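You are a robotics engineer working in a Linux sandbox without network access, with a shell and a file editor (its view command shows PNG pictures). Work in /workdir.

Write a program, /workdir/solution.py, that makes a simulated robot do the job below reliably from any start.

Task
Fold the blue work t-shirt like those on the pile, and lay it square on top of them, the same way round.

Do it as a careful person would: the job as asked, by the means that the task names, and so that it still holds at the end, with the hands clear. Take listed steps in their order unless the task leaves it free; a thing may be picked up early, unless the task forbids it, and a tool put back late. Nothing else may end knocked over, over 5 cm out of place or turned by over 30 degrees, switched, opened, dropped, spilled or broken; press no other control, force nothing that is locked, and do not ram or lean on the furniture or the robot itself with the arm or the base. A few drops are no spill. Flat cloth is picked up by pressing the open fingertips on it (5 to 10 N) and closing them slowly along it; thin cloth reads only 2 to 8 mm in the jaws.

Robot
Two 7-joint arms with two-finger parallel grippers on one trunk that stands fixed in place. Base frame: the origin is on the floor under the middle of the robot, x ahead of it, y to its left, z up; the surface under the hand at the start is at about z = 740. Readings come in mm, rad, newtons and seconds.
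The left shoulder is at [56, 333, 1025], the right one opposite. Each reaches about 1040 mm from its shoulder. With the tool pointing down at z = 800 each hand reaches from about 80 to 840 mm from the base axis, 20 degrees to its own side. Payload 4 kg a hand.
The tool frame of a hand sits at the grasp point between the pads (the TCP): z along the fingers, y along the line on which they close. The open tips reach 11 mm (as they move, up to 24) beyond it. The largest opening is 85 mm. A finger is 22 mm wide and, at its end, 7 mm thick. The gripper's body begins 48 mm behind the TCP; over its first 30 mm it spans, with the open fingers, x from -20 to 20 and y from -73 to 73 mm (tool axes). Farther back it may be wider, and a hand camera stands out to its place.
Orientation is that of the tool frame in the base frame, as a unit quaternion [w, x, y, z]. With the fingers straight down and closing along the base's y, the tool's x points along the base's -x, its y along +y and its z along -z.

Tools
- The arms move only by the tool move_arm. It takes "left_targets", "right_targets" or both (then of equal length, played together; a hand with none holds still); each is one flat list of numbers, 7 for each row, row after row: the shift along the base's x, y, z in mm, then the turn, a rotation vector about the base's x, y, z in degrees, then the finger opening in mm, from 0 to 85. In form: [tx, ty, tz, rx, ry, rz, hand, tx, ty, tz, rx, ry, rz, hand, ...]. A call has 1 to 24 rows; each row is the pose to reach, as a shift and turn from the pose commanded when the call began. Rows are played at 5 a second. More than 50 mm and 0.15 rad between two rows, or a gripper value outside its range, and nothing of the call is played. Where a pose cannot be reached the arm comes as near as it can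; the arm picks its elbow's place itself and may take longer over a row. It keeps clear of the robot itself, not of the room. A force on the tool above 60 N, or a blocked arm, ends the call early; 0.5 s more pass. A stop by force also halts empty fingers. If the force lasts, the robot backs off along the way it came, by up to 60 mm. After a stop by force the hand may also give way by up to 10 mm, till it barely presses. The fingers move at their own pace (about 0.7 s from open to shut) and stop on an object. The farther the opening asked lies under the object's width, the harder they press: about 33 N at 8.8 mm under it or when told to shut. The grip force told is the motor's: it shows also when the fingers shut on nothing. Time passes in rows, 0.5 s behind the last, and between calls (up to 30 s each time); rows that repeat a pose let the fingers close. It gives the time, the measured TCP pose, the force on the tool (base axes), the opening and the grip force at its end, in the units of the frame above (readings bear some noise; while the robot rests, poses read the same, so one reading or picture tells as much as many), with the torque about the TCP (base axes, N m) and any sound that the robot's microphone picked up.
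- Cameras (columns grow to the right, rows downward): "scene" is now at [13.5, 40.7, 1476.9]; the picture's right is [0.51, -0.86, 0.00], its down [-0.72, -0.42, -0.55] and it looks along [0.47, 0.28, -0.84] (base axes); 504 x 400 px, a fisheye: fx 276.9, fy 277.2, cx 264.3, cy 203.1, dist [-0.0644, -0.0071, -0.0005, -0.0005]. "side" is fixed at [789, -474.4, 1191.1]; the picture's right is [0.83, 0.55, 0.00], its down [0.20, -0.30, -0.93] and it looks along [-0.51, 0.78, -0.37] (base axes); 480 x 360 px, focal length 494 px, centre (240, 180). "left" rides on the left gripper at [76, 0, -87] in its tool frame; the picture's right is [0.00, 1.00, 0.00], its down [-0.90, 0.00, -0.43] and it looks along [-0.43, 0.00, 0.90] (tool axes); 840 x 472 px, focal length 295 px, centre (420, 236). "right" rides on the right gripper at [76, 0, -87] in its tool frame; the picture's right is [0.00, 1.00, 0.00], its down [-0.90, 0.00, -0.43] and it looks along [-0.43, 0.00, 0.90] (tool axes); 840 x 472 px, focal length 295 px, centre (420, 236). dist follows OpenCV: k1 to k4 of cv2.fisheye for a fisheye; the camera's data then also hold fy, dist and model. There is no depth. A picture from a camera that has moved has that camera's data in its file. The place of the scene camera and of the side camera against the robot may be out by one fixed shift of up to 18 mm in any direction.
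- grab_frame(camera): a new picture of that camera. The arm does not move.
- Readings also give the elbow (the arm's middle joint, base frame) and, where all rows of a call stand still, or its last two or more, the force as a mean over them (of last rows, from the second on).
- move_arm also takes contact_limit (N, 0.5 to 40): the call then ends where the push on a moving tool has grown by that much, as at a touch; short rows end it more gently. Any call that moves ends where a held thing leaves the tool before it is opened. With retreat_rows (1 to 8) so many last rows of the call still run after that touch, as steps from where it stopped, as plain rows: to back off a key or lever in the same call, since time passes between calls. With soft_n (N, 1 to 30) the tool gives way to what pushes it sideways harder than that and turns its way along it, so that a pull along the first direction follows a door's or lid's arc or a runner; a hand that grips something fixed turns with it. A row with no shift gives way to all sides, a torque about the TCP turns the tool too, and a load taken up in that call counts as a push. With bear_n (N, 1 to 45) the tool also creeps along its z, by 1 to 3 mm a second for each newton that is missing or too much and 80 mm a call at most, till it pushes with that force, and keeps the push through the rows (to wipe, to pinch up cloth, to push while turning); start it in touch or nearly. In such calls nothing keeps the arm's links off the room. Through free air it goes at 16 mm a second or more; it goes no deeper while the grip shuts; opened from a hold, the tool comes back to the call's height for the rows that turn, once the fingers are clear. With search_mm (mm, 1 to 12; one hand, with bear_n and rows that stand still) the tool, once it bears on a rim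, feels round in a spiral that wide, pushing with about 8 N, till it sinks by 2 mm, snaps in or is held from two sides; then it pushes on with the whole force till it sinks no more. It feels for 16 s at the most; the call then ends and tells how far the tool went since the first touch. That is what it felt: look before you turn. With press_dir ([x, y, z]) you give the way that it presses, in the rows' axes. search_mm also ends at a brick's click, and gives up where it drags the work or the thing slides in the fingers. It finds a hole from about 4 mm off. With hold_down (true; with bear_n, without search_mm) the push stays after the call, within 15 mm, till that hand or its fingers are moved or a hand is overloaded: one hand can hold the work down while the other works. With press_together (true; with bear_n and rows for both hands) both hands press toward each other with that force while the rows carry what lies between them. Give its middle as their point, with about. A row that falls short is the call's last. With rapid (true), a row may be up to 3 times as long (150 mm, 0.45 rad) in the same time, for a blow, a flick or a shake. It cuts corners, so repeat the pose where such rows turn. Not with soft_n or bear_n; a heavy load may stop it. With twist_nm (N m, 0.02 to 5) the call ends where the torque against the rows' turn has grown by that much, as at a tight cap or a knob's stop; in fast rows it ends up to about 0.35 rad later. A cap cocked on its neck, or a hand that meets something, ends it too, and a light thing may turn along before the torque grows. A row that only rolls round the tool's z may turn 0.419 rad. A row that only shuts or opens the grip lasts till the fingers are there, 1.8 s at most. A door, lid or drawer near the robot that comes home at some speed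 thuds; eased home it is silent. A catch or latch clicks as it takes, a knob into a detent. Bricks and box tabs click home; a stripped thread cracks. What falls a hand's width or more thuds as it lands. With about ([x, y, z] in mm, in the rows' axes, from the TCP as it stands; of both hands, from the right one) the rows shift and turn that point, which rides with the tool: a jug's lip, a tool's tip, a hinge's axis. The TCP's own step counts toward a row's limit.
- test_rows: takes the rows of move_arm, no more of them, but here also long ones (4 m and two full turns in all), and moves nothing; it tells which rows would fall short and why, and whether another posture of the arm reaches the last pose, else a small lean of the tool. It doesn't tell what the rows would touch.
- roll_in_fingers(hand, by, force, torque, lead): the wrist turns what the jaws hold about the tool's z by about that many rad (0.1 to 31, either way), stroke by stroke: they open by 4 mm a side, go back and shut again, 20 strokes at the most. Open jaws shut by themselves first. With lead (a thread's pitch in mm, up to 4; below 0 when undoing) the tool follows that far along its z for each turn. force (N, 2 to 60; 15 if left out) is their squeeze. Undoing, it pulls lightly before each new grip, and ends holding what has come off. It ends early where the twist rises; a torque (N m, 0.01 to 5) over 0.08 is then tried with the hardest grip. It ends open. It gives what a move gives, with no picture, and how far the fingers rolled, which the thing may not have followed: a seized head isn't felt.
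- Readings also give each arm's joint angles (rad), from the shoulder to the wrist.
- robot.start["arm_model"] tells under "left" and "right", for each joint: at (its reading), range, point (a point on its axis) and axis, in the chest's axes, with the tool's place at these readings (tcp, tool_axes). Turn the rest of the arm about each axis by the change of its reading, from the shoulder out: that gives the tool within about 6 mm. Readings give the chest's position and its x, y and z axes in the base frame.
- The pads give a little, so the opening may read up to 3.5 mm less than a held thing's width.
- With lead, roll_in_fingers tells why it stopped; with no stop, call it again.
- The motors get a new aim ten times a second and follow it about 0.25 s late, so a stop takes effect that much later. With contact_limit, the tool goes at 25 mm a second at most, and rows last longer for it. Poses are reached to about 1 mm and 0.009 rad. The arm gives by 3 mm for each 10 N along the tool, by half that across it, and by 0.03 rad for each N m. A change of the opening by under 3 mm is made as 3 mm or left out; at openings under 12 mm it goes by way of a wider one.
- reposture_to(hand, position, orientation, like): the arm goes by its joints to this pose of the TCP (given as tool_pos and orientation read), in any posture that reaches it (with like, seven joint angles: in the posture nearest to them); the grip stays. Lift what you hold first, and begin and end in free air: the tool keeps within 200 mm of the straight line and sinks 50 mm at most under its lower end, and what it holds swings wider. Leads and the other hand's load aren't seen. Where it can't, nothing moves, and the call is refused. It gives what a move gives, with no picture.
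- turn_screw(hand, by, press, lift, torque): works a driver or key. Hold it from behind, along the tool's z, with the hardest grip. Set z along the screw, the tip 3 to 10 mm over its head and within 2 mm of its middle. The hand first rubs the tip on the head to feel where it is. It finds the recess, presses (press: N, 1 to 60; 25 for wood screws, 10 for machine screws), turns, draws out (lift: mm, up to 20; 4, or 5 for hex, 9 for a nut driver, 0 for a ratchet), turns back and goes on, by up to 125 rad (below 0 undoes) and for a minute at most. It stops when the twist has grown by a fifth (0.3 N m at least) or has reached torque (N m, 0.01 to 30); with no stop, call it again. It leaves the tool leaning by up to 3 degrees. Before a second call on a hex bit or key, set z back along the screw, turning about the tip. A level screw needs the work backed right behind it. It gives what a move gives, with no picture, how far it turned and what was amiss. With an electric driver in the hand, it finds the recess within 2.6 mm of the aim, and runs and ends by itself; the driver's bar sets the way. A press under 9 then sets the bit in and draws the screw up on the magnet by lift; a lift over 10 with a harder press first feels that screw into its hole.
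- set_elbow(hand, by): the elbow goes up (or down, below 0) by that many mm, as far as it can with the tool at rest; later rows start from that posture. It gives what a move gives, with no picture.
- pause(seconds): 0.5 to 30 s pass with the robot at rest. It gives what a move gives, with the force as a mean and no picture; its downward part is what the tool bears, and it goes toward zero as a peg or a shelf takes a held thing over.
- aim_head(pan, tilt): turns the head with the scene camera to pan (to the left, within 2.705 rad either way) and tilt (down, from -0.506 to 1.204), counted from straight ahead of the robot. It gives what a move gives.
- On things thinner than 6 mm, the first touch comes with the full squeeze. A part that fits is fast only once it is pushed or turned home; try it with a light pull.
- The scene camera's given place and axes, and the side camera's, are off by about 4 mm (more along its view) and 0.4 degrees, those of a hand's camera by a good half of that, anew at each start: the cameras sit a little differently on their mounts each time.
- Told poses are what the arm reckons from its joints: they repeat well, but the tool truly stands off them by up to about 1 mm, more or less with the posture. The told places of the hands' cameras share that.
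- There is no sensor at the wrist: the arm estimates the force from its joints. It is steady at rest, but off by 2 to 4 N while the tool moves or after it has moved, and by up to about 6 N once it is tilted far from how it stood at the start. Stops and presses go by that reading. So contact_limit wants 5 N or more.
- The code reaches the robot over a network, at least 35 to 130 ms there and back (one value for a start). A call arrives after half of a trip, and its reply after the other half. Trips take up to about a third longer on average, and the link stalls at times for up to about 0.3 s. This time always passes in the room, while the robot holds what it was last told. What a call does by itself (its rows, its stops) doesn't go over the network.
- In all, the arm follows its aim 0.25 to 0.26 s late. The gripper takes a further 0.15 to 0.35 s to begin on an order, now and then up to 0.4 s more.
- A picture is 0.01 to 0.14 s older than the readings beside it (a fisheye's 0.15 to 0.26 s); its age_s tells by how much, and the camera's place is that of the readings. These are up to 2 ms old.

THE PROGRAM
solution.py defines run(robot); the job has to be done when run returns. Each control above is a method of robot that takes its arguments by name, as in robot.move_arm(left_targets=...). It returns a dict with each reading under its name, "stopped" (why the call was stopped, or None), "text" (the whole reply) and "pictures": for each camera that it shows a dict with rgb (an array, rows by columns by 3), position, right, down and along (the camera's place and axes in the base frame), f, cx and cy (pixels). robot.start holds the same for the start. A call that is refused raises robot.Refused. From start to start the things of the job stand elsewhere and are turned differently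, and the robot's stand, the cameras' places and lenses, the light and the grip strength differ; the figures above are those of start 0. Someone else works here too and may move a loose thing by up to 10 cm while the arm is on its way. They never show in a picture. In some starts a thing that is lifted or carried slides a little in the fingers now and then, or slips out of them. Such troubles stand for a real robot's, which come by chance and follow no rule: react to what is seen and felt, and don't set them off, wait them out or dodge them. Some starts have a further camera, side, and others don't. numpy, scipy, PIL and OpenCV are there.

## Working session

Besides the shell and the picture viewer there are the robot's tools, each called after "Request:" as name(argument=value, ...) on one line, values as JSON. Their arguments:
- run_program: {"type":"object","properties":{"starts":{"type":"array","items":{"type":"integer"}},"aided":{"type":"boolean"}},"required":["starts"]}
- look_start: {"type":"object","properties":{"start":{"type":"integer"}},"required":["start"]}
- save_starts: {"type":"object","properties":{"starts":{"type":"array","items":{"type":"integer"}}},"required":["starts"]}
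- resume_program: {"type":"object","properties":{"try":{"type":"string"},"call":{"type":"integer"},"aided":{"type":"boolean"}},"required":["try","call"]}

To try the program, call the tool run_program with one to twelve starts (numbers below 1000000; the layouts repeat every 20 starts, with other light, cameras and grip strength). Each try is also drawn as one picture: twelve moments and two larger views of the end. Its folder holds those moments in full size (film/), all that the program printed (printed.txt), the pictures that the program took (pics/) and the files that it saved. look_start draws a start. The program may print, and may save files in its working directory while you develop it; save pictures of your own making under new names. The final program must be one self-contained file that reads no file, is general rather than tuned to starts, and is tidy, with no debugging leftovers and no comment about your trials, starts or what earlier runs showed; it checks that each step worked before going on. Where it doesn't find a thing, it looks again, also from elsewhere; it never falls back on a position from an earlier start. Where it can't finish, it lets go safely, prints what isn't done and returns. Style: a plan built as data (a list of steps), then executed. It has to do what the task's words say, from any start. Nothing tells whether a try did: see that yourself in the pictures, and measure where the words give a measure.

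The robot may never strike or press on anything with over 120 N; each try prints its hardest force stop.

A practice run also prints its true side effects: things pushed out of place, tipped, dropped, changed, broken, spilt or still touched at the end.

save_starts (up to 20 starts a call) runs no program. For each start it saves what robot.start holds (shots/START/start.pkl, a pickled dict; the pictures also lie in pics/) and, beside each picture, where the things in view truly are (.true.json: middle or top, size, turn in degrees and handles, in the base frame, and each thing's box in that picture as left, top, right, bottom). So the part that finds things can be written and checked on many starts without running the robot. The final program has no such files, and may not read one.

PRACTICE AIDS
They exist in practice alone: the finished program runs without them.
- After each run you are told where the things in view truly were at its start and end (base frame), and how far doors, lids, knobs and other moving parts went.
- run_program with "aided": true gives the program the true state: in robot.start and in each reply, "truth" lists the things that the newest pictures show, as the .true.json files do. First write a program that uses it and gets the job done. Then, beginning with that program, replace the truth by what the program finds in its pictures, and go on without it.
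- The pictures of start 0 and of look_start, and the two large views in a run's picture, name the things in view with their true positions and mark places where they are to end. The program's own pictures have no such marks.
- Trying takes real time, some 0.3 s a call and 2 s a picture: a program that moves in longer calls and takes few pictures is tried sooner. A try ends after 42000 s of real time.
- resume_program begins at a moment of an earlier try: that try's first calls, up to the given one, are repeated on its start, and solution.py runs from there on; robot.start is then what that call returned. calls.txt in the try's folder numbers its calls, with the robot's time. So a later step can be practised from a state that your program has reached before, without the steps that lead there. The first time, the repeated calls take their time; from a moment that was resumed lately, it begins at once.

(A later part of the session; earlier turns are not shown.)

```bash
cd /workdir; sed -n 1,480p src/c_steps.py
```

```text
# ------------------------------------------------------------------ handwork

Grip = namedtuple("Grip", "place yaw tilt", defaults=(0.0,))


class Job:
    """What is known of the table, and the moves that the steps are made of."""

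    def __init__(self, robot):
        self.arms = Arms(robot)
        self.table = NOMINAL_TABLE
        self.open_x = 500.0         # hands move sideways only nearer than this
        self.near = self.far = self.left = self.right = self.middle = self.room = None
        self.pile = self.pile_top = self.pile_outline = self.stack = None
        self.pile_heading = 0.0     # as it was found
        self.pushed = 0.0           # how far the pile has been pushed to its left
        self.view = self.shirt = None
        self.heading = 0.0          # from the shirt's hem or fold toward its collar
        self.faults = []

    def way_out(self, hand):
        x, y, z = self.arms.tip(hand)
        ways = [Way(np.array([x, y, max(z, self.table + 120)]))]
        return ways + [Way(np.array([self.open_x, y, max(z, self.table + 220)]))] * int(x > self.open_x)

    def way_in(self, hand, place, yaw, opening):
        ways = self.way_out(hand)
        if np.linalg.norm(self.arms.tip(hand)[:2] - place) < 200:
            ways = ways[:1]
        elif place[0] > self.open_x:
            ways.append(Way(np.array([self.open_x, place[1], self.table + 220]), yaw, opening))
        return ways + [Way(lifted(place, self.table + 120), yaw, opening)]

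    def take_pictures(self, y):
        """Two pictures from high over the table, of its near and of its far half."""
        arms, ends = self.arms, {"left": parked("left"), "right": looking(y, 6)}
        arms.move({hand: self.way_out(hand) + [end] for hand, end in ends.items()})
        for hand, end in ends.items():
            if arms.is_wound_up(hand):
                arms.unwind(hand, end)
        near_half = arms.picture("right")
        arms.move({"right": looking(y, 28)})
        return [near_half, arms.picture("right")]

    def see_shirt(self):
        frame, length, width = self.pile
        corners = frame.at(np.array([-1, -1, 1, 1]) * (length / 2 + 12) + 6, np.array([-1, 1, 1, -1]) * (width / 2 + 10))
        for y in self.middle + self.pushed / 2 + np.array([-60, -260, 140]):
            view = TopView(self.take_pictures(y), self.table + 5)
            pile = view.hidden_by(corners, self.pile_top)
            cloth = view.cloth & ~pile
            slivers = grown(pile, 12) & ~ndimage.binary_opening(cloth, iterations=4)
            found = blobs(cloth & ~slivers, 15000)
            if found:
                self.view, self.shirt = view, Shape(found[0])
                return self.shirt
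        raise Trouble("the shirt is not to be seen")

    def see_pile(self, frame, top):
        """The outline of the pile around a rough frame."""
        for y in frame.origin[1] + np.array([0, 80]):
            pictures = self.take_pictures(y)
            view = TopView(pictures, top - 10)
            cloth = view.cloth & TopView(pictures, self.table + 8).cloth        # leaves out a flank seen aslant
            for mask in blobs(cloth & ~grown(self.shirt.mask, 10) if self.shirt else cloth, 50000):
                outline = Shape(mask)
                box = outline.box(frame)
                if 300 < box.length < 460 and 220 < box.width < 360:
                    self.view, self.pile_outline = view, outline
                    return box
        raise Trouble("the pile's outline is not to be seen")

    def is_unmoved(self, hand, place):
        """Whether the hand's camera sees the cloth around a place as it was at the last look."""
        before, now = self.view.cloth, TopView([self.arms.picture(hand)], self.view.level)
        around = (np.linalg.norm(GRID - place, axis=-1) < 55) & now.seen & ~(grown(before, 14) & grown(~before, 14))
        return (before != now.cloth)[around].sum() <= 0.3 * around.sum()

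    def set_down(self, grips, opening, freedom=45, thickness=0.0, force=7, again=False):
        """Brings the open fingertips down on places and presses them on; again is for hands that are there already."""
        arms, ends = self.arms, {}
        for hand, grip in sorted(grips.items(), key=lambda item: distance(item[0], item[1].place)):
            tip = lifted(grip.place, self.table + thickness + 7 - shortening(opening))
            beside = [arms.at[other] for other in arms.holding] + list(ends.values())
            pose, yaw = (level_pose(hand, tip, grip.yaw, freedom, grip.tilt, beside=beside) if freedom
                         else (natural_pose(hand, tip, grip.yaw), grip.yaw))
            sag = np.abs(pose.as_matrix()[2, :2]) @ [11, opening / 2 + 3]
            ends[hand] = Way(tip + [0, 0, sag], yaw, opening, pose)
        if again:
            arms.move({hand: arms.shifted(hand, [0, 0, 50]) for hand in grips})
        else:
            arms.move({hand: self.way_in(hand, end.tip[:2], end.yaw, opening) for hand, end in ends.items()})
            if not all(self.is_unmoved(hand, grip.place) for hand, grip in grips.items()):
                raise Trouble("the shirt has been moved")
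        arms.move({hand: [end._replace(tip=end.tip + [0, 0, 25]), end] for hand, end in ends.items()})
        arms.press(grips, force)

    def feel_height(self, place, about):
        arms = self.arms
        arms.move({"right": self.way_in("right", place, 0, 36) + [Way(lifted(place, about + 22))]})
        if not arms.touch_down("right", self.table - 30):
            raise Trouble("the hand found nothing under it")
        arms.press(["right"], 5)
        return arms.tip("right")[2]

    def take(self, grip_for, hands, opening, least=1.2, **setting):
        """Presses the open fingertips on the cloth and closes them along it; a hand that gets too little tries wider."""
        arms = self.arms
        for misses in range(3):
            wide = opening + 12 * misses
            self.set_down({hand: grip_for(hand, wide) for hand in hands}, wide, again=misses > 0, **setting)
            arms.shut_slowly(hands, 7)
            stuck = [hand for hand in hands if arms.squeeze(hand) < 12]
            if stuck:       # the fingers can only close up once they are off the table
                arms.move({hand: arms.shifted(hand, [0, 0, 8]) for hand in stuck}, rest=2)
            empty = [hand for hand in hands if arms.width(hand) < max(least - 0.4 * misses, 1.2)]
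            arms.holding |= set(hands) - set(empty)
            if not empty:
                return
            arms.set_fingers(empty, opening)
            hands = empty
        raise Trouble("the cloth did not come into the fingers")

    def pinch(self, grips, opening=38, **setting):
        """Pinches the cloth up at given places, and farther inside if that fails."""
        def grip_for(hand, wide):
            place, yaw, _ = grips[hand]
            return Grip(place + 0.75 * (wide - opening) * unit(self.shirt.centre - place), yaw)
        self.take(grip_for, list(grips), opening, **setting)

    def take_edges(self, spots, yaw, opening, tilt, least):
        """Takes all layers at the edge ahead of each hand's frame, with one finger just beyond that edge.

        That finger is tilted down to the table, and less so at a wider try, in case the cloth lies too flat for the other.
        """
        def grip_for(hand, wide):
            spot = spots[hand]
            beyond = self.shirt.reach(spot.at(0, [-10, 0, 10]), spot.u).max() + 8
            if spot.u[0] < -0.5:
                beyond = min(beyond, (self.near + 6 - spot.origin[0]) / spot.u[0])
            return Grip(spot.at(beyond - wide / 2), yaw, tilt * (opening / wide) ** 3 * np.sign(wrapped(yaw - spot.angle)))
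        self.take(grip_for, HANDS, opening, least, freedom=9, thickness=3, force=8)

    def release(self, hands, opening=34, brush=(0, 0), aside=(0, 0)):
        """Opens the fingers, brushes along the cloth, rises and steps aside."""
        self.arms.set_fingers(hands, opening)
        self.arms.move({hand: [Way(self.arms.tip(hand) + lifted(shift, z)) for shift, z in
                               ((brush, 0), (brush, 85), (aside, 120))] for hand in hands})

    def hold_along(self, frame):
        """Where the hands hold along a frame's axis, and how far the left one is ahead of that."""
        left, right = (frame.local(self.arms.tip(hand))[0] for hand in HANDS)
        return (left + right) / 2, np.clip((left - right) / 2, -14, 14)

    def carry(self, path, half, yaw=None, skew=0.0, **options):
        """Moves both hands side by side along (frame, z, slope) entries.

        With skew the left hand holds that much more cloth than the mean, and the right one that much less.
        It is made up for in the direction of the slope, which is 0 ahead and 90 upward.
        """
        def way(side, frame, z, slope=90):
            ahead, up = side * skew * toward(slope)
            return Way(lifted(frame.at(ahead, side * half), z + up), None if yaw is None else frame.angle + yaw)
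        self.arms.move({hand: [way(SIDE[hand], *entry) for entry in path] for hand in HANDS}, **options)

    def fold_over(self, targets, height=20, **leaving):
        """Takes what the hands hold over in an arch to the targets, and lets go."""
        ways = {}
        for hand, target in targets.items():
            start, end = self.arms.tip(hand), lifted(target, self.table + height)
            end[2] = max(end[2], self.table + clearance(natural_pose(hand, end, self.arms.at[hand].yaw)))
            rise = np.array([0, 0, 8 + 0.38 * np.linalg.norm(end - start)])
            ways[hand] = [Way(start + share * (end - start) + up * rise)
                          for share, up in ((0.1, 0.32), (0.5, 1), (0.88, 0.36), (1, 0))]
        self.arms.move(ways, step=32)
        self.release(targets, **leaving)

    def slide(self, grips, frames, opening, thickness=5):
        """Presses the fingertips on the cloth and slides it from the first frame through the others."""
        arms, start = self.arms, frames[0]
        self.set_down(grips, opening, freedom=0, thickness=thickness, force=5)
        frames = [one.part_way(other, share) for one, other in zip(frames, frames[1:])
                  for share in np.linspace(0, 1, 2 + int(abs(other.angle - one.angle) / 16))[1:]]
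        arms.move({hand: [Way(lifted(frame.at(*start.local(grip.place)), arms.tip(hand)[2]),
                              grip.yaw + frame.angle - start.angle) for frame in frames]
                   for hand, grip in grips.items()}, step=28, bear_n=5, press_dir=DOWN)
        arms.move({hand: arms.raised(hand, 90) for hand in grips})

    def push_pile(self, shift):
        """Pushes the pile that far to its left (or right) with the sides of the open fingers."""
        arms, side = self.arms, np.sign(shift)
        box, frame = self.stack or self.pile, Frame(self.pile.frame.origin, self.pile_heading)
        frame = frame.moved(0, frame.local(box.frame.origin)[1])

        def beside(v):
            tip = lifted(frame.at(0, v), self.table - 2)
            return Way(tip, frame.angle - 90, 85, level_pose("right", tip, frame.angle - 90, 0, pitch=-15 * side)[0])
        for gap in (23, 34, 44):
            start = -side * (box.width / 2 + gap)
            entry = beside(start)
            arms.move({"right": self.way_in("right", entry.tip[:2], entry.yaw, 85)
                       + [entry._replace(tip=lifted(entry.tip, self.pile_top + 20))]})
            arms.touch_down("right", self.table - 2)
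            if arms.tip("right")[2] < self.table + 16:
                break
        else:
            raise Trouble("the fingers did not get down beside the pile")
        end = shift - side * (self.pile.width / 2 + 11)
        arms.move({"right": [beside(v) for v in np.linspace(start, end, 2 + int(abs(shift) / 55))[1:]]}, step=14)
        back = lifted(-side * 10 * frame.v, 0)
        arms.move({"right": [arms.shifted("right", back), Way(arms.tip("right") + back + [0, 0, 110])]})
        seen = self.see_pile(frame.moved(0, shift), self.pile_top)
        self.pushed += frame.local(seen.frame.origin)[1]
        return seen

    def let_go(self):
        """Lays down what is still held, on the free table if it hangs high, and takes the hands away."""
        arms, held = self.arms, sorted(self.arms.holding)
        free = [hand for hand in HANDS if hand not in held]
        arms.holding.clear()
        with suppress(Trouble):
            if free and held:
                arms.set_fingers(free, 40)
                arms.move({hand: self.way_out(hand) + [parked(hand)] for hand in free})
            if any(arms.tip(hand)[2] > self.table + 280 for hand in held):
                y = self.middle + self.pushed / 2
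                places = {hand: (self.near + 250, y + SIDE[hand] * 130 * (len(held) - 1)) for hand in held}
                arms.move({hand: Way(lifted(place, arms.tip(hand)[2])) for hand, place in places.items()})
            if held:
                arms.move({hand: arms.raised(hand, min(self.pile_top + 15 - arms.tip(hand)[2], 0)) for hand in held})
        with suppress(Trouble):
            arms.set_fingers(HANDS, 40)
            arms.move({hand: self.way_out(hand) for hand in HANDS})


# --------------------------------------------------------------------- steps

LENGTH = 678.0              # of the shirt pulled straight, from its hem to the tips of its collar
BODY = 235.0                # from its middle line to a side seam
HANG = 630.0                # from the grips at the hem to the shoulders
LAY = 630.0                 # how far the hands come back as they lay the shirt out
DRAG = 30.0                 # how far the collar is drawn over the table, so that it lies straight
BITE = 30.0                 # what the grip at the hem and the bend of the fold take of the length
SETTLING = 14.0             # how much longer the folded shirt gets on its way to the pile
HEM_INSET, HEM_YAW = 55.0, -90
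# The hands' ways as they open the heap: from the table's near edge, from its middle, and over it.
OPENING = {"left": [(100, 240, 438), (20, 298, 590), (50, 298, 515), (330, 290, 350), (390, 222, 138), (390, 222, 28)],
           "right": [(100, -180, 438), (20, -272, 550), (50, -267, 475), (335, -228, 305), (435, -238, 160), (450, -238, 80)]}
# What the laid-out shirt covers, from the middle of its collar.
OUTLINE = np.array([(u, side * v) for u, v in ((-30, 225), (-90, 270), (-220, 270), (-290, 232), (-420, 232))
                    for side in (1, -1)], float)


def survey(job):
    """Finds the pile by its print, feels the heights, and maps the free table."""
    arms = job.arms
    ahead = np.mean([arms.robot.start[hand + "_tool_pos"][1] for hand in HANDS])
    arms.unwind("left", parked("left"))
    arms.unwind("right", looking(ahead, 6))
    for y in ahead + np.array([0, -400, 400]):
        view = TopView(job.take_pictures(y), job.table + 30)
        logos = blobs(grown(view.logo, 10), 4000)
        if logos:
            break
    else:
        raise Trouble("the pile is not to be seen")
    rough = Frame(GRID[logos[0]].mean(axis=0), 0)
    job.pile_top = job.feel_height(rough.origin, job.table + 80)
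    frame, length, width = job.pile = job.see_pile(rough, job.pile_top)
    job.pile_heading = frame.angle
    job.right = frame.at(np.array([-length / 2, length / 2]), width / 2 + 8)[:, 1].max()
    job.middle = job.right + 330
    heap = job.see_shirt()
    top, rows = Shape(job.view.surface_around(heap.mask)), np.arange(-60, 61, 10.0)
    job.room = top.depth
    job.near, job.far = (heap.centre[0] + way * np.median(top.reach(Frame(heap.centre, 0).at(0, rows), [way, 0]))
                         for way in (-1, 1))
    job.left = job.middle + np.median(top.reach(Frame((job.near, job.middle), 0).at(np.arange(50, 250, 10.0)), [0, 1]))
    job.middle, job.open_x = (job.left + job.right) / 2, job.near + 400
    bare = Shape(top.mask & ~heap.mask & (GRID[..., 0] < job.open_x))
    job.table = job.feel_height(bare.points[np.argmax(bare.depth[bare.mask])], job.table + 10)
    job.see_shirt()


def is_spread(shirt):
    """Whether the shirt lies drawn out, with the two corners of its hem toward the robot."""
    across = np.subtract(*shirt.corners(0))
    return shirt.area > 110000 and 300 < np.linalg.norm(across) < 540 and abs(heading(across) - 90) < 35


def open_by_sleeves(job):
    """Lifts the heap by its two loose ends and draws it out, so that the hem comes to lie in front."""
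    heap = job.shirt
    if is_spread(heap):
        return
    angle = heading(np.subtract(*heap.corners(0))) - 90
    job.pinch({"left": Grip(heap.farthest(angle + 150, 17), 0), "right": Grip(heap.farthest(angle - 125, 11), 0)}, 40)
    origin = np.array([job.near, job.middle, job.table])
    job.arms.move({hand: [job.arms.raised(hand, 180)] + [Way(origin + point) for point in path[:2]]
                   for hand, path in OPENING.items()}, rest=8)
    job.arms.move({hand: [Way(origin + point) for point in path[2:]] for hand, path in OPENING.items()}, step=32)
    job.release(HANDS, 40)
    if not is_spread(job.see_shirt()):
        raise Trouble("the hem does not lie open")


def hem_travel(job):
    """How far the hem has to go up for the fold to leave the length of those on the pile."""
    return 2 * (LENGTH - BITE - job.pile.length)


def landing(job):
    """Where the collar can come down, within reach and clear of the things around, and how far the hands then go.

    If there is a gap before the table, the hem is to hang in it and draw the shirt smooth.
    """
    stop, wanted = (NEAREST_X, job.near + 490) if job.near > NEAREST_X + 10 else (job.near - 10, job.near + LAY)
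    best, best_worth = None, -np.inf
    for x in np.arange(job.near + 490, job.far - 15 - DRAG, 10):
        for y in job.middle + np.arange(-160, 61, 5):
            frame = Frame((x, y), heading((LAY, min(y - job.right - 255, 0))))
            gap = job.room[cell_of(frame.at(*OUTLINE.T))].min()
            reached = (all(distance(hand, frame.at(DRAG, SIDE[hand] * 200)) < 965 for hand in HANDS)
                       and distance("left", frame.at(NEAREST_X + hem_travel(job) - x, 95)) < 1005)
            worth = 2 * min(gap, 30) - abs(x - wanted) - 0.3 * abs(y - job.middle) - 300 * (gap == 0)
            if reached and worth > best_worth:
                best, best_worth = frame, worth
    if best is None:
        raise Trouble("there is no room to lay out the shirt")
    return best, max(-LAY, (stop - best.at(0, -200)[0]) / best.u[0])


def unevenness(shirt):
    """By how much the shoulders differ, and what the body and the sleeves lack of their width."""
    frame, _ = shirt.spine()
    left, right = (shirt.reach(frame.at(-200, side * np.arange(50, 231, 10.0)), frame.u) for side in (1, -1))
    sleeve, body = shirt.across(frame, -170, 60).min(), shirt.across(frame, -370, 140).sum()
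    return np.abs(left - right).mean() + max(BODY + 28 - sleeve, 0) + max(2 * BODY - 4 - body, 0)


def hangs_over(job):
    frame, length = job.shirt.spine()
    return frame.at(-length)[0] < job.near + 12


def draw_hem_up(job):
    """Slides what hangs over the table's edge well on to the table."""
    frame, _ = job.shirt.spine()
    edge = frame.moved(job.near + 55 - frame.origin[0])
    places = edge.at(0, (np.maximum(job.shirt.across(edge, 0, 40), 170) - 62) * [1, -1])
    grips = {hand: Grip(place, bearing(hand, place)) for hand, place in zip(HANDS, places)}
    job.slide(grips, [edge, edge.moved(np.clip(job.near + 100 + LENGTH - frame.origin[0], 90, 300))], 70, thickness=-2)
    job.see_shirt()


def lay_out(job):
    """Lifts the shirt by the corners of its hem and lays it toward the robot, collar first."""
    corners = job.shirt.corners(0)
    angle = heading(np.subtract(*corners)) - 90
    job.take_edges({hand: Frame(corner, angle).moved(30, -SIDE[hand] * 60, turn=SIDE[hand] * 90)
                    for hand, corner in zip(HANDS, corners)}, angle, 48, tilt=4, least=2.2)
    start, (land, end), half = Frame(np.mean([job.arms.tip(hand) for hand in HANDS], axis=0), angle), landing(job), BODY - 42
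    job.carry([(start.part_way(land.moved(DRAG), share), job.table + z)
               for share, z in ((0.28, 240), (0.66, 575), (0.9, HANG + 105), (1, HANG + 45))], half, skew=4, rest=5)
    way_down = [(DRAG - 5, HANG + 12), (-40, LAY - 25), (end + 100, end + LAY + 115), (end, end + LAY + 15), (end, 15)]
    job.carry([(land.moved(u), job.table + z) for u, z in way_down], half, skew=4, step=38)
    job.release(HANDS)
    job.see_shirt()


def lay_face_down(job):
    """Lays the shirt out, and again while it does not lie even."""
    for allowed in (16, 18, 22, 45):
        if hangs_over(job):
            draw_hem_up(job)
        if not is_spread(job.shirt):
            raise Trouble("the hem does not lie open", back_to=open_by_sleeves)
        lay_out(job)
        if (job.view.logo & job.shirt.mask).sum() * CELL ** 2 > 1000:
            raise Trouble("the shirt lies face up")
        if unevenness(job.shirt) < allowed:
            return
    raise Trouble("the shirt does not lie flat")


def fold_in(job, frame, about, spread, half, forward=None):
    """Folds in what stands out beyond half from a frame's axis, near a place along it. Tells whether anything did.

    Forward tells for each hand how far its piece is to go toward the collar on the way.
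    """
    places = GRID[(job.shirt.depth > 22) & (job.room > 36)]
    u, v = frame.local(places).T
    grips, targets = {}, {}
    for hand, side in SIDE.items():
        too_far = np.linalg.norm(places - SHOULDER[hand][:2], axis=1) > 900
        cramped = (job.room[cell_of(places + [-10, 64 * side])] < 8) & (side > 0)       # the pile on the right is low
        best = np.argmax(side * v - (u - about) ** 2 / spread - 1000 * (too_far | cramped))
        excess = side * v[best] + 22 - half
        if excess > 20:
            grips[hand] = Grip(places[best], -20 * side)
            target = frame.at(u[best] + (forward[hand] if forward else 0), v[best] - side * max(2 * (excess - 28), excess + 15))
            targets[hand] = np.maximum(target, [NEAREST_X, -np.inf])
    if grips:
        job.pinch(grips)
        for hand, target in targets.items():
            job.fold_over({hand: target}, aside=SIDE[hand] * 150 * frame.v + np.clip(-330 - about, -80, 80) * frame.u)
        job.see_shirt()
    return bool(grips)


def check_sides(job, first, last, excess):
    """Makes sure that the sides stand out by no more than excess between two shares of the length from the collar."""
    frame, length = job.shirt.spine()
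    along = frame.at(-length * np.linspace(first, last, 30))
    if max(job.shirt.reach(along, side * frame.v).max() for side in (1, -1)) > job.pile.width / 2 + excess:
        raise Trouble("a side still stands out")


def widest(job, first, last):
    """Where the shirt is widest between two shares of its length, and how much wider than the pile it is there."""
    frame, length = job.shirt.spine()
    along = -length * np.linspace(first, last, 40)
    widths = sum(job.shirt.reach(frame.at(along), side * frame.v) for side in (1, -1))
    return along[np.argmax(widths)], widths.max() - job.pile.width


def half_width(job):
    """How far from the middle line the sides are folded; the folds spread a little as they settle."""
    return job.pile.width / 2 - 8


def fold_sleeves(job):
    """Folds in the sleeves about the line from the middle of the hem to the middle of the collar."""
    frame, _ = job.shirt.spine()
    offset = job.shirt.collar_offset(frame)
    frame, half = frame.moved(0, offset, heading((LENGTH, offset))), half_width(job)
    fold_in(job, frame, -175, 150, half, dict.fromkeys(HANDS, 8))
    if job.shirt.across(frame, -115, 40).min() > half - 25:     # the line still runs down the middle
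        fold_in(job, frame, -115, 150, half)                    # a shoulder may not have come along
    check_sides(job, 0.1, 0.3, 70)


def slide_up(job):
    """Slides the shirt away by its shoulders if its hem hangs over the table's edge."""
    for allowed in (0, 32):
        frame, _ = job.shirt.spine()
        lack = max(job.near + 24 + LENGTH - frame.origin[0], 15)
        if not hangs_over(job) or lack < allowed:
            break
        goal = frame.moved(1.16 * lack)     # the fingertips slip a little on the cloth
        hand = min(HANDS, key=lambda hand: distance(hand, goal.at(-120)))
        job.slide({hand: Grip(frame.at(-120), bearing(hand, goal.at(-120)))}, [frame, goal], 85)
        job.see_shirt()
    if hangs_over(job) and job.shirt.spine()[1] < LENGTH - 70:
        raise Trouble("the hem has not come up on the table")


def fold_lower_sides(job):
    """Folds in the sides near the hem, so that their corners come to lie on it."""
    frame, length = job.shirt.spine()
    corners = frame.local(job.shirt.corners(frame.angle))[:, 0]
    fold_in(job, frame, 55 - length, 60, half_width(job) - 11, dict(zip(HANDS, np.clip(-length - corners, -35, 10))))
    check_sides(job, 0.85, 0.95, 50)


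def draw_in_seams(job):
    """Takes the side seams, which lie on top now, farther in where the sides bulge between the sleeves and the hem."""
    (frame, length), half = job.shirt.spine(), half_width(job)
    waist = frame.moved(-0.53 * length)
    edges = job.shirt.across(waist, 0, 140)
    bulging = {hand: edge for hand, edge in zip(HANDS, edges) if edge > half + 9 and edges.sum() > job.pile.width + 4}
    for hand, edge in bulging.items():
        side, near_seam = SIDE[hand], min(2 * edge - BODY + 45, edge - 22)
        job.pinch({hand: Grip(waist.at(0, side * near_seam), -20 * side)})
        job.fold_over({hand: waist.at(0, side * (near_seam - 2 * (edge - half) - 10))}, aside=side * 180 * waist.v)
    if bulging:
        job.see_shirt()
```

```bash
cd /workdir; cp old/solution_052.py solution.py; sed -n 480,700p src/c_steps.py; echo ------; cat exp/e53.py
```

```text
def tuck_in(job):
    """Takes in what is still too wide, and lays the loose ends that jut out at the sides inside."""
    for _ in range(2):
        about, excess = widest(job, 0.08, 0.95)
        if excess < 30 or not fold_in(job, job.shirt.spine()[0], about, 300, half_width(job)):
            break
    for hand, side in SIDE.items():
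        frame, length = job.shirt.spine()
        tip, jut = job.shirt.loose_end(frame, side, 30 - length, -50)
        if jut > 12:
            job.pinch({hand: Grip(tip.at(0, -side * max(jut - 12, 6)), -90 * side)})
            job.fold_over({hand: tip.at(0, -side * (2 * jut + 32))}, aside=side * 100 * frame.v)
            job.see_shirt()
    if widest(job, 0.08, 0.95)[1] > 60:
        raise Trouble("a side still stands out")


def fold_in_half(job):
    """Draws the hem taut toward the robot and folds it up below the collar."""
    frame, length = job.shirt.spine()
    if length > job.pile.length + 60:
        sides = {u: job.shirt.across(frame, u, 40) for u in (-100, 50 - length)}
        chest, hem = (frame.at(u, (left - right) / 2) for u, (left, right) in sides.items())
        frame, half = Frame(chest, heading(chest - hem)).moved(100), max(sides[50 - length].mean() - 24, 85)
        job.heading = frame.angle
        job.arms.straighten("right")
        job.take_edges({hand: frame.moved(80 - length, side * half, turn=180) for hand, side in SIDE.items()},
                       frame.angle - 90, 58, tilt=5, least=2.9)
        held, skew = job.hold_along(frame)
        travel = hem_travel(job) - 1.5 * max(held + length - 20, 0)     # less for a hem that is held farther in
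        nearest = (NEAREST_X - frame.at([skew, -skew], [half, -half])[:, 0].min()) / frame.u[0]
        farthest = next(u for u in np.arange(0, -500, -5.0) if distance("left", frame.at(u, half)) < 1005)
        taut = max(min(held - 100, farthest - travel), nearest)
        job.carry([(frame.moved(taut), job.table + 14, 0)], half, skew=skew, step=28)
        slack = max(np.clip(LENGTH - 20 - length, 0, 35) - (held - taut), 0)
        end = min(taut + travel - slack, farthest)
        job.fold_over({hand: frame.at(end - side * skew, side * half) for hand, side in SIDE.items()}, height=30,
                      brush=22 * frame.u, aside=22 * frame.u)
        job.see_shirt()
    if abs(pack(job).length - job.pile.length) > 60:
        raise Trouble("the folded shirt has not the length of those on the pile")


def pack(job):
    return job.shirt.box(Frame(job.shirt.centre, job.heading))


def shorten(job):
    """Takes the hem farther toward the collar if the folded shirt has come out too long."""
    frame, length, width = pack(job)
    excess = length + SETTLING - job.pile.length
    if excess > 18:
        hem, half = frame.moved(LENGTH - 1.5 * length - HEM_INSET), max(width / 2 - 42, 85)
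        job.pinch({hand: Grip(hem.at(0, side * half), frame.angle + HEM_YAW) for hand, side in SIDE.items()}, thickness=12)
        job.fold_over({hand: hem.at(2 * excess, side * half) for hand, side in SIDE.items()}, height=30,
                      brush=15 * frame.u, aside=15 * frame.u)
        job.see_shirt()
    if abs(pack(job).length - job.pile.length) > 45:
        raise Trouble("the folded shirt has not the length of those on the pile")


def pile_shift(job, reach=1005):
    """How far the pile has to come to the left for both hands to reach over its far end."""
    frame, length, _ = job.pile
    return next(shift for shift in np.arange(0, 700, 10.0)
                if distance("left", frame.at(length / 2 + 25, shift + 105)) < reach)


def turn_round(job):
    """Turns the folded shirt on the table, a quarter at a time, till its collar lies toward the robot."""
    last_y = min(job.right + max(255, pile_shift(job) + 215), job.left - 165)
    y = min(last_y, job.left - 255)
    quarters = [([Frame((job.near + 250, y), -90)], (-115, 90), (80, -84)),
                ([Frame((job.near + 185, at), -180) for at in sorted({y, last_y})], (-115, -90), (80, 84))]
    for goals, left, right in quarters:
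        if job.heading > goals[0].angle + 20:
            frame = pack(job).frame
            job.slide({"left": Grip(frame.at(*left), 45), "right": Grip(frame.at(*right), 45)}, [frame] + goals, 40)
            job.heading = goals[0].angle
            job.see_shirt()
            if abs(pack(job).length - job.pile.length) > 60:
                raise Trouble("the shirt has not turned as it should")


def bring_pile_near(job):
    """Looks at the pile again, and pushes it toward the shirt if the left hand cannot reach over it."""
    job.pile = job.see_pile(job.pile.frame, job.pile_top)
    gap = job.pile.frame.local(job.shirt.points)[:, 1].min() - job.pile.width / 2
    shift = min(pile_shift(job), gap - 35)
    if shift > 0:
        job.pile = job.push_pile(shift + 10)
        job.see_shirt()
    if pile_shift(job, 1060) > 0:
        raise Trouble("the pile is out of reach")


def lay_on_pile(job):
    """Lifts the folded shirt by its fold and lays it on the pile, collar first and face up."""
    arms, (frame, length, width) = job.arms, pack(job)
    fold, half = frame.moved(-length / 2, turn=180), min(width / 2 - 35, 100)
    with suppress(Trouble):     # leaves room for the left arm to reach across
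        arms.unwind("right", arms.at["right"], RIGHT_ELBOW_OUT)
    job.take_edges({hand: fold.moved(-80, side * half) for hand, side in SIDE.items()}, fold.angle - 90, 52, tilt=11, least=5)
    held, skew = job.hold_along(fold)
    start, hang = fold.moved(held), np.clip(length, job.pile.length - 20, job.pile.length + 30) - 14
    end = job.pile.frame.moved(0, turn=-1.5).moved(10 - hang / 2)
    over, top = end.moved(hang + 15), job.pile_top
    job.carry([(start.moved(-10), job.table + 90, 20), (start.moved(-60), job.table + 260, 60),
               (start.moved(-60), top + hang + 34), (over.moved(-10), top + hang + 34), (over, top + hang + 24)],
              half + 2, -90, skew, step=40, rest=3)
    job.carry([(over.moved(-3), top + hang), (end.moved(60), top + 72, 150), (end, top + 15, 180)],
              half + 2, -90, skew, step=35)
    job.release(HANDS, 40)
    job.shirt, job.pile_top = None, top + 20


def collar_on_pile(job):
    """How far to the left of the pile's middle line the collar lies, going by the print under it."""
    prints = blobs(grown(job.view.logo & (job.pile_outline.depth > 10), 10), 4000)
    if not prints:
        raise Trouble("the shirt's print does not show on top")
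    u, v = job.pile.frame.local(GRID[job.view.logo & prints[0]]).T
    return (v.min() + v.max()) / 2 - 7 - 130 * np.polyfit(v, u, 1)[0]


def centre_collar(job):
    """Draws the collar over the middle of the pile if the upper half of the shirt has come down askew."""
    job.stack = job.see_pile(job.pile.frame, job.pile_top)


def check_pile(job):
    """Makes sure that the shirt lies face up on the pile, with its edges on the pile's."""
    frame, length, width = job.pile
    points = frame.local(job.pile_outline.points)
    off = np.abs(np.abs([points.min(axis=0), points.max(axis=0)]) - [length / 2, width / 2]).max()
    if off > 25:
        job.faults.append("an edge of the shirt lies %.0f mm off the pile's" % off)
    jut = max(job.pile_outline.loose_end(frame, side, 20 - length / 2, length / 2 - 40)[1] for side in (1, -1))
    if jut > 15:
        job.faults.append("a part of the shirt sticks out by %.0f mm" % jut)
    if abs(collar_on_pile(job)) > 25:
        job.faults.append("the collar does not lie in the middle")


def put_pile_back(job):
    for _ in range(3):
        if abs(job.pushed) < 25:
            return
        job.stack = job.push_pile(8 * np.sign(job.pushed) - job.pushed)
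    raise Trouble("the pile does not go back to its place")


PLAN = [
    ("find the pile, the shirt and the free table", survey),
    ("open the shirt by its sleeves", open_by_sleeves),
    ("lay it out face down", lay_face_down),
    ("fold in the sleeves", fold_sleeves),
    ("bring the hem on to the table", slide_up),
    ("fold in the lower sides", fold_lower_sides),
    ("draw the side seams straight", draw_in_seams),
    ("tuck in what sticks out", tuck_in),
    ("fold it in half", fold_in_half),
    ("bring it to length", shorten),
    ("turn it round on the table", turn_round),
    ("bring the pile within reach", bring_pile_near),
    ("lay the shirt on the pile", lay_on_pile),
    ("bring the collar to the middle", centre_collar),
    ("check how it lies", check_pile),
    ("put the pile back in its place", put_pile_back),
]
RETRIES, MOST_SETBACKS = 2, 5


def attempt(job, step, look_first):
    try:
        if look_first:
            job.see_shirt()
        step(job)
    except (ValueError, IndexError, StopIteration) as error:
        raise Trouble("what is seen cannot be measured (%r)" % error) from error


def run(robot):
    job, setbacks, index, upset = Job(robot), Counter(), 0, False
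    steps = [step for _, step in PLAN]
    while index < len(PLAN):
        name, step = PLAN[index]
        print("step:", name)
        try:
            attempt(job, step, look_first=upset and 0 < index <= steps.index(lay_on_pile))
            index, upset = index + 1, False
        except Trouble as trouble:
            print("trouble:", trouble)
            setbacks[name] += 1
            job.let_go()
            if setbacks[name] > RETRIES or sum(setbacks.values()) > MOST_SETBACKS:
                break
            index, upset = steps.index(trouble.back_to or step), True
    left_over = job.faults + [name for name, _ in PLAN[index:]]
    print("not done: " + "; ".join(left_over) if left_over else "done")
------

def x_lay_face_down(job):
    for allowed in LAYS:
        if hangs_over(job): draw_hem_up(job)
        if not is_spread(job.shirt): raise Trouble("the hem does not lie open", back_to=open_by_sleeves)
        lay_out(job)
        print("## uneven", unevenness(job.shirt))
        if unevenness(job.shirt) < allowed: return
def x_fold_in_half(job):
    real = job.fold_over
    def fold_over(targets, **kw):
        f = Frame((0, 0), job.heading)
        real({h: t + f.at(-SHORT, ASIDE) for h, t in targets.items()}, **kw)
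    job.fold_over = fold_over
    try: fold_in_half(job)
    finally: del job.fold_over
    print("## pack", *pack(job)[1:])
def x_shorten(job):
    shorten(job); print("## pack after", *pack(job)[1:])
def x_bring_pile_near(job):
    bring_pile_near(job)
    job.true_pile = job.pile
    job.pile = job.pile._replace(frame=job.pile.frame.moved(-170, turn=ROT).moved(170))
def x_centre_collar(job):
    job.pile = job.true_pile
    frame, length, _ = job.pile
    job.stack = job.see_pile(frame, job.pile_top)
    off = collar_on_pile(job)
    goals = [0, 0] if abs(off) > 18 else [off - 32 * np.sign(off), 0]
    for goal in goals:
        print("## collar", off, "goal", goal, METHOD, job.stack[1:])
        if abs(goal - off) < 10: break
        pivot = frame.moved(-length / 2, turn=heading((length - 20, off)))
        end = frame.moved(-length / 2, turn=heading((length - 20, goal)))
        r = length / 2 + METHOD[1]
        h = job.pile_top - job.table
        if METHOD[0] == "slide":
            job.slide({"right": Grip(pivot.at(r), pivot.angle)}, [pivot, end], 85, thickness=h - 14)
        else:
            job.take(lambda hand, wide: Grip(pivot.at(r), 0), ["right"], 38, thickness=h - 12)
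            job.fold_over({"right": end.at(r + 4)}, height=h + 2)
        job.stack = job.see_pile(frame, job.pile_top)
        off = collar_on_pile(job)
    print("## collar end", off, job.stack[1:])
PLAN[:] = [(n, globals().get("x_" + f.__name__, f)) for n, f in PLAN if f is not put_pile_back]
```

```bash
cd /workdir; cat src/b_vision.py; for d in runs/04[6-9]_* runs/05*; do echo $d $(stat -c '%y' $d/calls.txt 2>/dev/null | cut -c6-16) $(wc -l < $d/calls.txt 2>/dev/null) $(tail -1 $d/calls.txt | cut -c1-60); done
```

```text
# -------------------------------------------------------------------- vision

CELL = 2.0
GRID = np.stack(np.meshgrid(np.arange(100, 1100, CELL), np.arange(-1200, 1000, CELL), indexing="ij"), -1)
LAST_FREE_ROW = 280         # below this row of a hand's picture come its fingers


def cell_of(points):
    cells = np.round((np.asarray(points)[..., :2] - GRID[0, 0]) / CELL).astype(int)
    return tuple(np.moveaxis(np.clip(cells, 0, np.array(GRID.shape[:2]) - 1), -1, 0))


def filled(polygon):
    mask = np.zeros(GRID.shape[:2], np.uint8)
    return cv2.fillPoly(mask, [np.int32(np.stack(cell_of(polygon)[::-1], -1))], 1) > 0


def grown(mask, by):
    return ndimage.distance_transform_edt(~mask) * CELL <= by


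def blobs(mask, least_area):
    """The connected parts of a mask, the largest first."""
    labels, _ = ndimage.label(mask)
    areas = np.bincount(labels.ravel())[1:] * CELL ** 2
    return [labels == i + 1 for i in np.argsort(-areas) if areas[i] >= least_area]


class TopView:
    """Pictures laid flat on one level and joined into a map."""

    def __init__(self, pictures, level):
        self.eyes = np.array([picture["position"] for picture in pictures], float)
        self.level = level
        self.rgb = np.zeros(GRID.shape[:2] + (3,), np.float32)
        best = np.zeros(GRID.shape[:2])
        for picture in pictures:
            rays = np.dstack([GRID, np.full(best.shape, level)]) - picture["position"]
            depth = np.maximum(rays @ picture["along"], 1)
            column = picture["cx"] + picture["f"] * (rays @ picture["right"]) / depth
            row = picture["cy"] + picture["f"] * (rays @ picture["down"]) / depth
            rgb = np.float32(picture["rgb"])
            margin = np.min([column, rgb.shape[1] - 1 - column, row, LAST_FREE_ROW - row], axis=0)
            better = margin > best
            self.rgb[better] = cv2.remap(rgb, np.float32(column), np.float32(row), cv2.INTER_LINEAR)[better]
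            best = np.maximum(best, margin)
        self.seen = best > 0
        red, green, blue = np.moveaxis(self.rgb, -1, 0)
        self.warmth = (red - blue) / (red + blue + 20)
        cloth_warmth = np.median(np.append(self.warmth[self.warmth < -0.25], -0.25))
        dye = ndimage.binary_opening((self.warmth < 0.42 * cloth_warmth) & (blue > green))
        self.cloth = ndimage.binary_fill_holes(dye)
        self.logo = self.cloth & ~dye & (green > 1.5 * np.median(green[dye] if dye.any() else 0))

    def hidden_by(self, corners, top):
        """What a block with these corners, standing on the map's level, covers in it."""
        tops = [eye[:2] + (corners - eye[:2]) * (eye[2] - self.level) / (eye[2] - top) for eye in self.eyes]
        return filled(cv2.convexHull(np.float32(np.vstack([corners, *tops])))[:, 0])

    def surface_around(self, mask):
        """The stretch of bare top, of one colour, that a thing lies on, with the thing."""
        ring = grown(mask, 40) & ~grown(self.cloth, 10) & self.seen
        hue = self.rgb[..., 0] / (self.rgb[..., 1] + 10)
        alike = self.seen
        for colour, spread in ((self.warmth, 0.07), (hue, 0.12)):
            alike = alike & (np.abs(colour - np.median(colour[ring])) < spread)
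        top = blobs(ndimage.binary_opening(alike | grown(mask, 20), iterations=3), 0)[0]
        return ~np.any(blobs(~top, 2500), axis=0)


Box = namedtuple("Box", "frame length width")


class Shape:
    """A piece of cloth as seen from above."""

    def __init__(self, mask):
        self.mask, self.points = mask, GRID[mask]
        self.centre, self.area = self.points.mean(axis=0), len(self.points) * CELL ** 2
        self.depth = ndimage.distance_transform_edt(mask) * CELL

    def farthest(self, angle, inset=0.0):
        """The point farthest along a heading of those that lie at least inset inside."""
        points = GRID[self.depth > inset]
        along = points @ toward(angle)
        return points[along > along.max() - CELL].mean(axis=0)

    def reach(self, origins, direction):
        """How far the cloth goes on from each origin in a direction."""
        inside = self.mask[cell_of(np.asarray(origins)[..., None, :] + np.outer(np.arange(800), direction))]
        return np.argmin(inside, axis=-1).astype(float)

    def across(self, frame, u, band):
        """How far the cloth goes to the left and to the right of a frame's axis, over a band around u."""
        along = frame.at(u + np.arange(-band / 2, band / 2 + 1, 10))
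        return np.array([np.median(self.reach(along, side * frame.v)) for side in (1, -1)])

    def corners(self, angle, inset=0.0):
        """The left and the right corner, as seen along a heading, of the end that lies the other way."""
        for _ in range(2):
            left, right = self.farthest(angle + 135), self.farthest(angle - 135)
            angle = heading(left - right) - 90
        return self.farthest(angle + 135, inset), self.farthest(angle - 135, inset)

    def spine(self):
        """The line of symmetry of a shirt that lies with its collar away: a frame at the collar, and the length."""
        frame, along = Frame(self.centre, 0), np.arange(-340, 341, 10.0)
        for _ in range(3):
            left, right = (self.reach(frame.at(along), side * frame.v) for side in (1, -1))
            back, front = (np.median(self.reach(frame.at(0, [-60, 0, 60]), side * frame.u)) for side in (-1, 1))
            rows = (along > 50 - back) & (along < front - 70)
            slope, offset = stats.siegelslopes((left - right)[rows] / 2, along[rows])[:2]
            frame = frame.moved(0, offset, np.degrees(slope))
        top = self.reach(frame.at(0, np.arange(-100, 101, 5.0)), frame.u).max()
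        return frame.moved(top), top + back

    def collar_offset(self, frame):
        """How far to the left of the spine the collar's middle lies, going by its two tips; 0 if they do not show."""
        across = np.arange(-170, 171, 2.0)
        outline = self.reach(frame.at(-130, across), frame.u)
        sharpness = np.minimum(2 * outline[9:-9] - outline[:-18] - outline[18:], 35)
        middle, half = np.meshgrid(np.arange(-50, 51, 2.0), np.arange(56, 71, 2.0))
        score = sum(np.interp(middle + side * half, across[9:-9], sharpness) for side in (1, -1))
        return middle.flat[np.argmax(score)] if score.max() > 36 else 0.0

    def loose_end(self, frame, side, first, last):
        """The tip of what juts out most from one side along a stretch of a frame's axis, and how far it does."""
        along = np.arange(first, last, 4.0)
        edge = self.reach(frame.at(along), side * frame.v)
        jut = edge - ndimage.grey_opening(edge, 30)
        most = np.argmax(jut)
        return frame.moved(along[most], side * edge[most]), jut[most]

    def box(self, frame):
        """The rectangle of a folded shirt around a rough frame; it takes in the collar's tips."""
        along = np.arange(-100, 101, 10.0)
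        for _ in range(3):
            left, right = (self.reach(frame.at(along), side * frame.v) for side in (1, -1))
            front, back = (self.reach(frame.at(0, along), side * frame.u) for side in (1, -1))
            slope = np.mean([np.median(edge[10:] - edge[:-10]) for edge in (left, -right, back)]) / 100
            front, back, left, right = front.max(), np.median(back), np.median(left), np.median(right)
            frame = Frame(frame.at((front - back) / 2, (left - right) / 2), frame.angle + np.degrees(slope))
        return Box(frame, front + back, left + right)
runs/046_start18 01-01 00:00 10 10 21.8 s test_rows
runs/047_start180 01-01 00:00 171 171 340.6 s grab_frame
runs/047_start182 01-01 00:00 162 162 332.7 s grab_frame
runs/047_start187 01-01 00:00 204 204 411.8 s grab_frame
runs/047_start191 01-01 00:00 161 161 340.4 s grab_frame
runs/047_start194 01-01 00:00 296 296 594.9 s grab_frame
runs/047_start195 01-01 00:00 223 223 484.0 s grab_frame
runs/048_start201 01-01 00:00 182 182 391.2 s grab_frame
runs/048_start203 01-01 00:00 163 163 347.7 s grab_frame
runs/048_start205 01-01 00:00 170 170 363.9 s grab_frame
runs/048_start206 01-01 00:00 212 212 448.2 s grab_frame
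runs/048_start208 01-01 00:00 157 157 339.5 s grab_frame
runs/048_start209 01-01 00:00 183 183 385.1 s grab_frame
runs/048_start210 01-01 00:00 208 208 428.0 s grab_frame
runs/048_start212 01-01 00:00 185 185 395.7 s grab_frame
runs/048_start213 01-01 00:00 186 186 398.1 s grab_frame
runs/048_start216 01-01 00:00 159 159 321.5 s grab_frame
runs/048_start217 01-01 00:00 160 160 337.1 s grab_frame
runs/048_start218 01-01 00:00 136 136 301.0 s move_arm
runs/049_start115 01-01 00:00 194 194 528.5 s reposture_to
runs/049_start15 01-01 00:00 176 176 497.9 s reposture_to
runs/049_start95 01-01 00:00 192 192 581.7 s reposture_to
runs/050_start218 01-01 00:00 136 136 303.8 s grab_frame
runs/051_start218 01-01 00:00 115 115 260.4 s reposture_to
runs/052_start220 01-01 00:00 310 310 629.3 s grab_frame
runs/052_start222 01-01 00:00 197 197 428.1 s grab_frame
runs/052_start224 01-01 00:00 160 160 334.2 s grab_frame
runs/052_start225 01-01 00:00 159 159 333.1 s grab_frame
runs/052_start226 01-01 00:00 212 212 467.7 s grab_frame
runs/052_start227 01-01 00:00 182 182 373.2 s grab_frame
runs/052_start229 01-01 00:00 158 158 333.3 s grab_frame
runs/052_start231 01-01 00:00 199 199 436.1 s grab_frame
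runs/052_start234 01-01 00:00 241 241 502.5 s grab_frame
runs/052_start235 01-01 00:00 191 191 418.4 s grab_frame
runs/052_start238 01-01 00:00 184 184 389.5 s grab_frame
runs/052_start239 01-01 00:00 209 209 460.4 s grab_frame
runs/054_start203 01-01 00:00 173 173 360.3 s grab_frame
runs/054_start205 01-01 00:00 172 172 355.1 s grab_frame
runs/054_start208 01-01 00:00 201 201 393.1 s grab_frame
runs/054_start212 01-01 00:00 183 183 368.6 s grab_frame
runs/054_start217 01-01 00:00 182 182 384.7 s move_arm
runs/054_start220 01-01 00:00 216 216 420.7 s grab_frame
runs/054_start224 01-01 00:00 198 198 392.1 s grab_frame
runs/054_start226 01-01 00:00 217 217 449.0 s grab_frame
runs/054_start229 01-01 00:00 170 170 358.7 s grab_frame
runs/054_start231 01-01 00:00 146 146 291.2 s move_arm
runs/054_start235 01-01 00:00 210 210 451.5 s grab_frame
runs/054_start239 01-01 00:00 214 214 429.0 s grab_frame
```

```bash
cd /workdir; printf 'def run(robot):\n    print("nothing to do")\n' > solution.py
```

```text
(no output)
```

Request:
resume_program(try="054_start203", call=1, aided=true)

```text
start 203: the program ran to its end; ended at 7 s after 0 calls; force stops 0; side effects: none; picture: runs/055_start203/film.png
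truly, at the start (base frame, mm): blue work t-shirt middle [559.0, -32.0, 777.0], its own corners (two of the hem, then the upper outer ends) [[462.0, -76.0, 742.0], [552.0, 1.0, 742.0], [463.0, 78.0, 741.0], [512.0, -90.0, 741.0]], the middle of its top edge [662.0, 74.0, 742.0], 14% lying open
truly, at the end (base frame, mm): blue work t-shirt middle [559.0, -32.0, 777.0], its own corners (two of the hem, then the upper outer ends) [[462.0, -76.0, 742.0], [552.0, 1.0, 742.0], [463.0, 78.0, 741.0], [512.0, -90.0, 741.0]], the middle of its top edge [662.0, 74.0, 742.0], 14% lying open; red towel middle [482.0, 497.0, 767.0], its own corners [[453.0, 518.0, 745.0], [409.0, 395.0, 745.0], [559.0, 453.0, 768.0], [577.0, 615.0, 741.0]], 25% lying open; steel tray middle [447.0, 487.0, 752.0], turned -90.0 degrees; pot funnel middle [620.0, 573.0, 762.0], turned -90.0 degrees; pot strainer middle [620.0, 491.0, 760.0], turned -90.0 degrees
nothing to do
```

```bash
cd /workdir; cp old/solution_052.py solution.py
```

```text
(no output)
```

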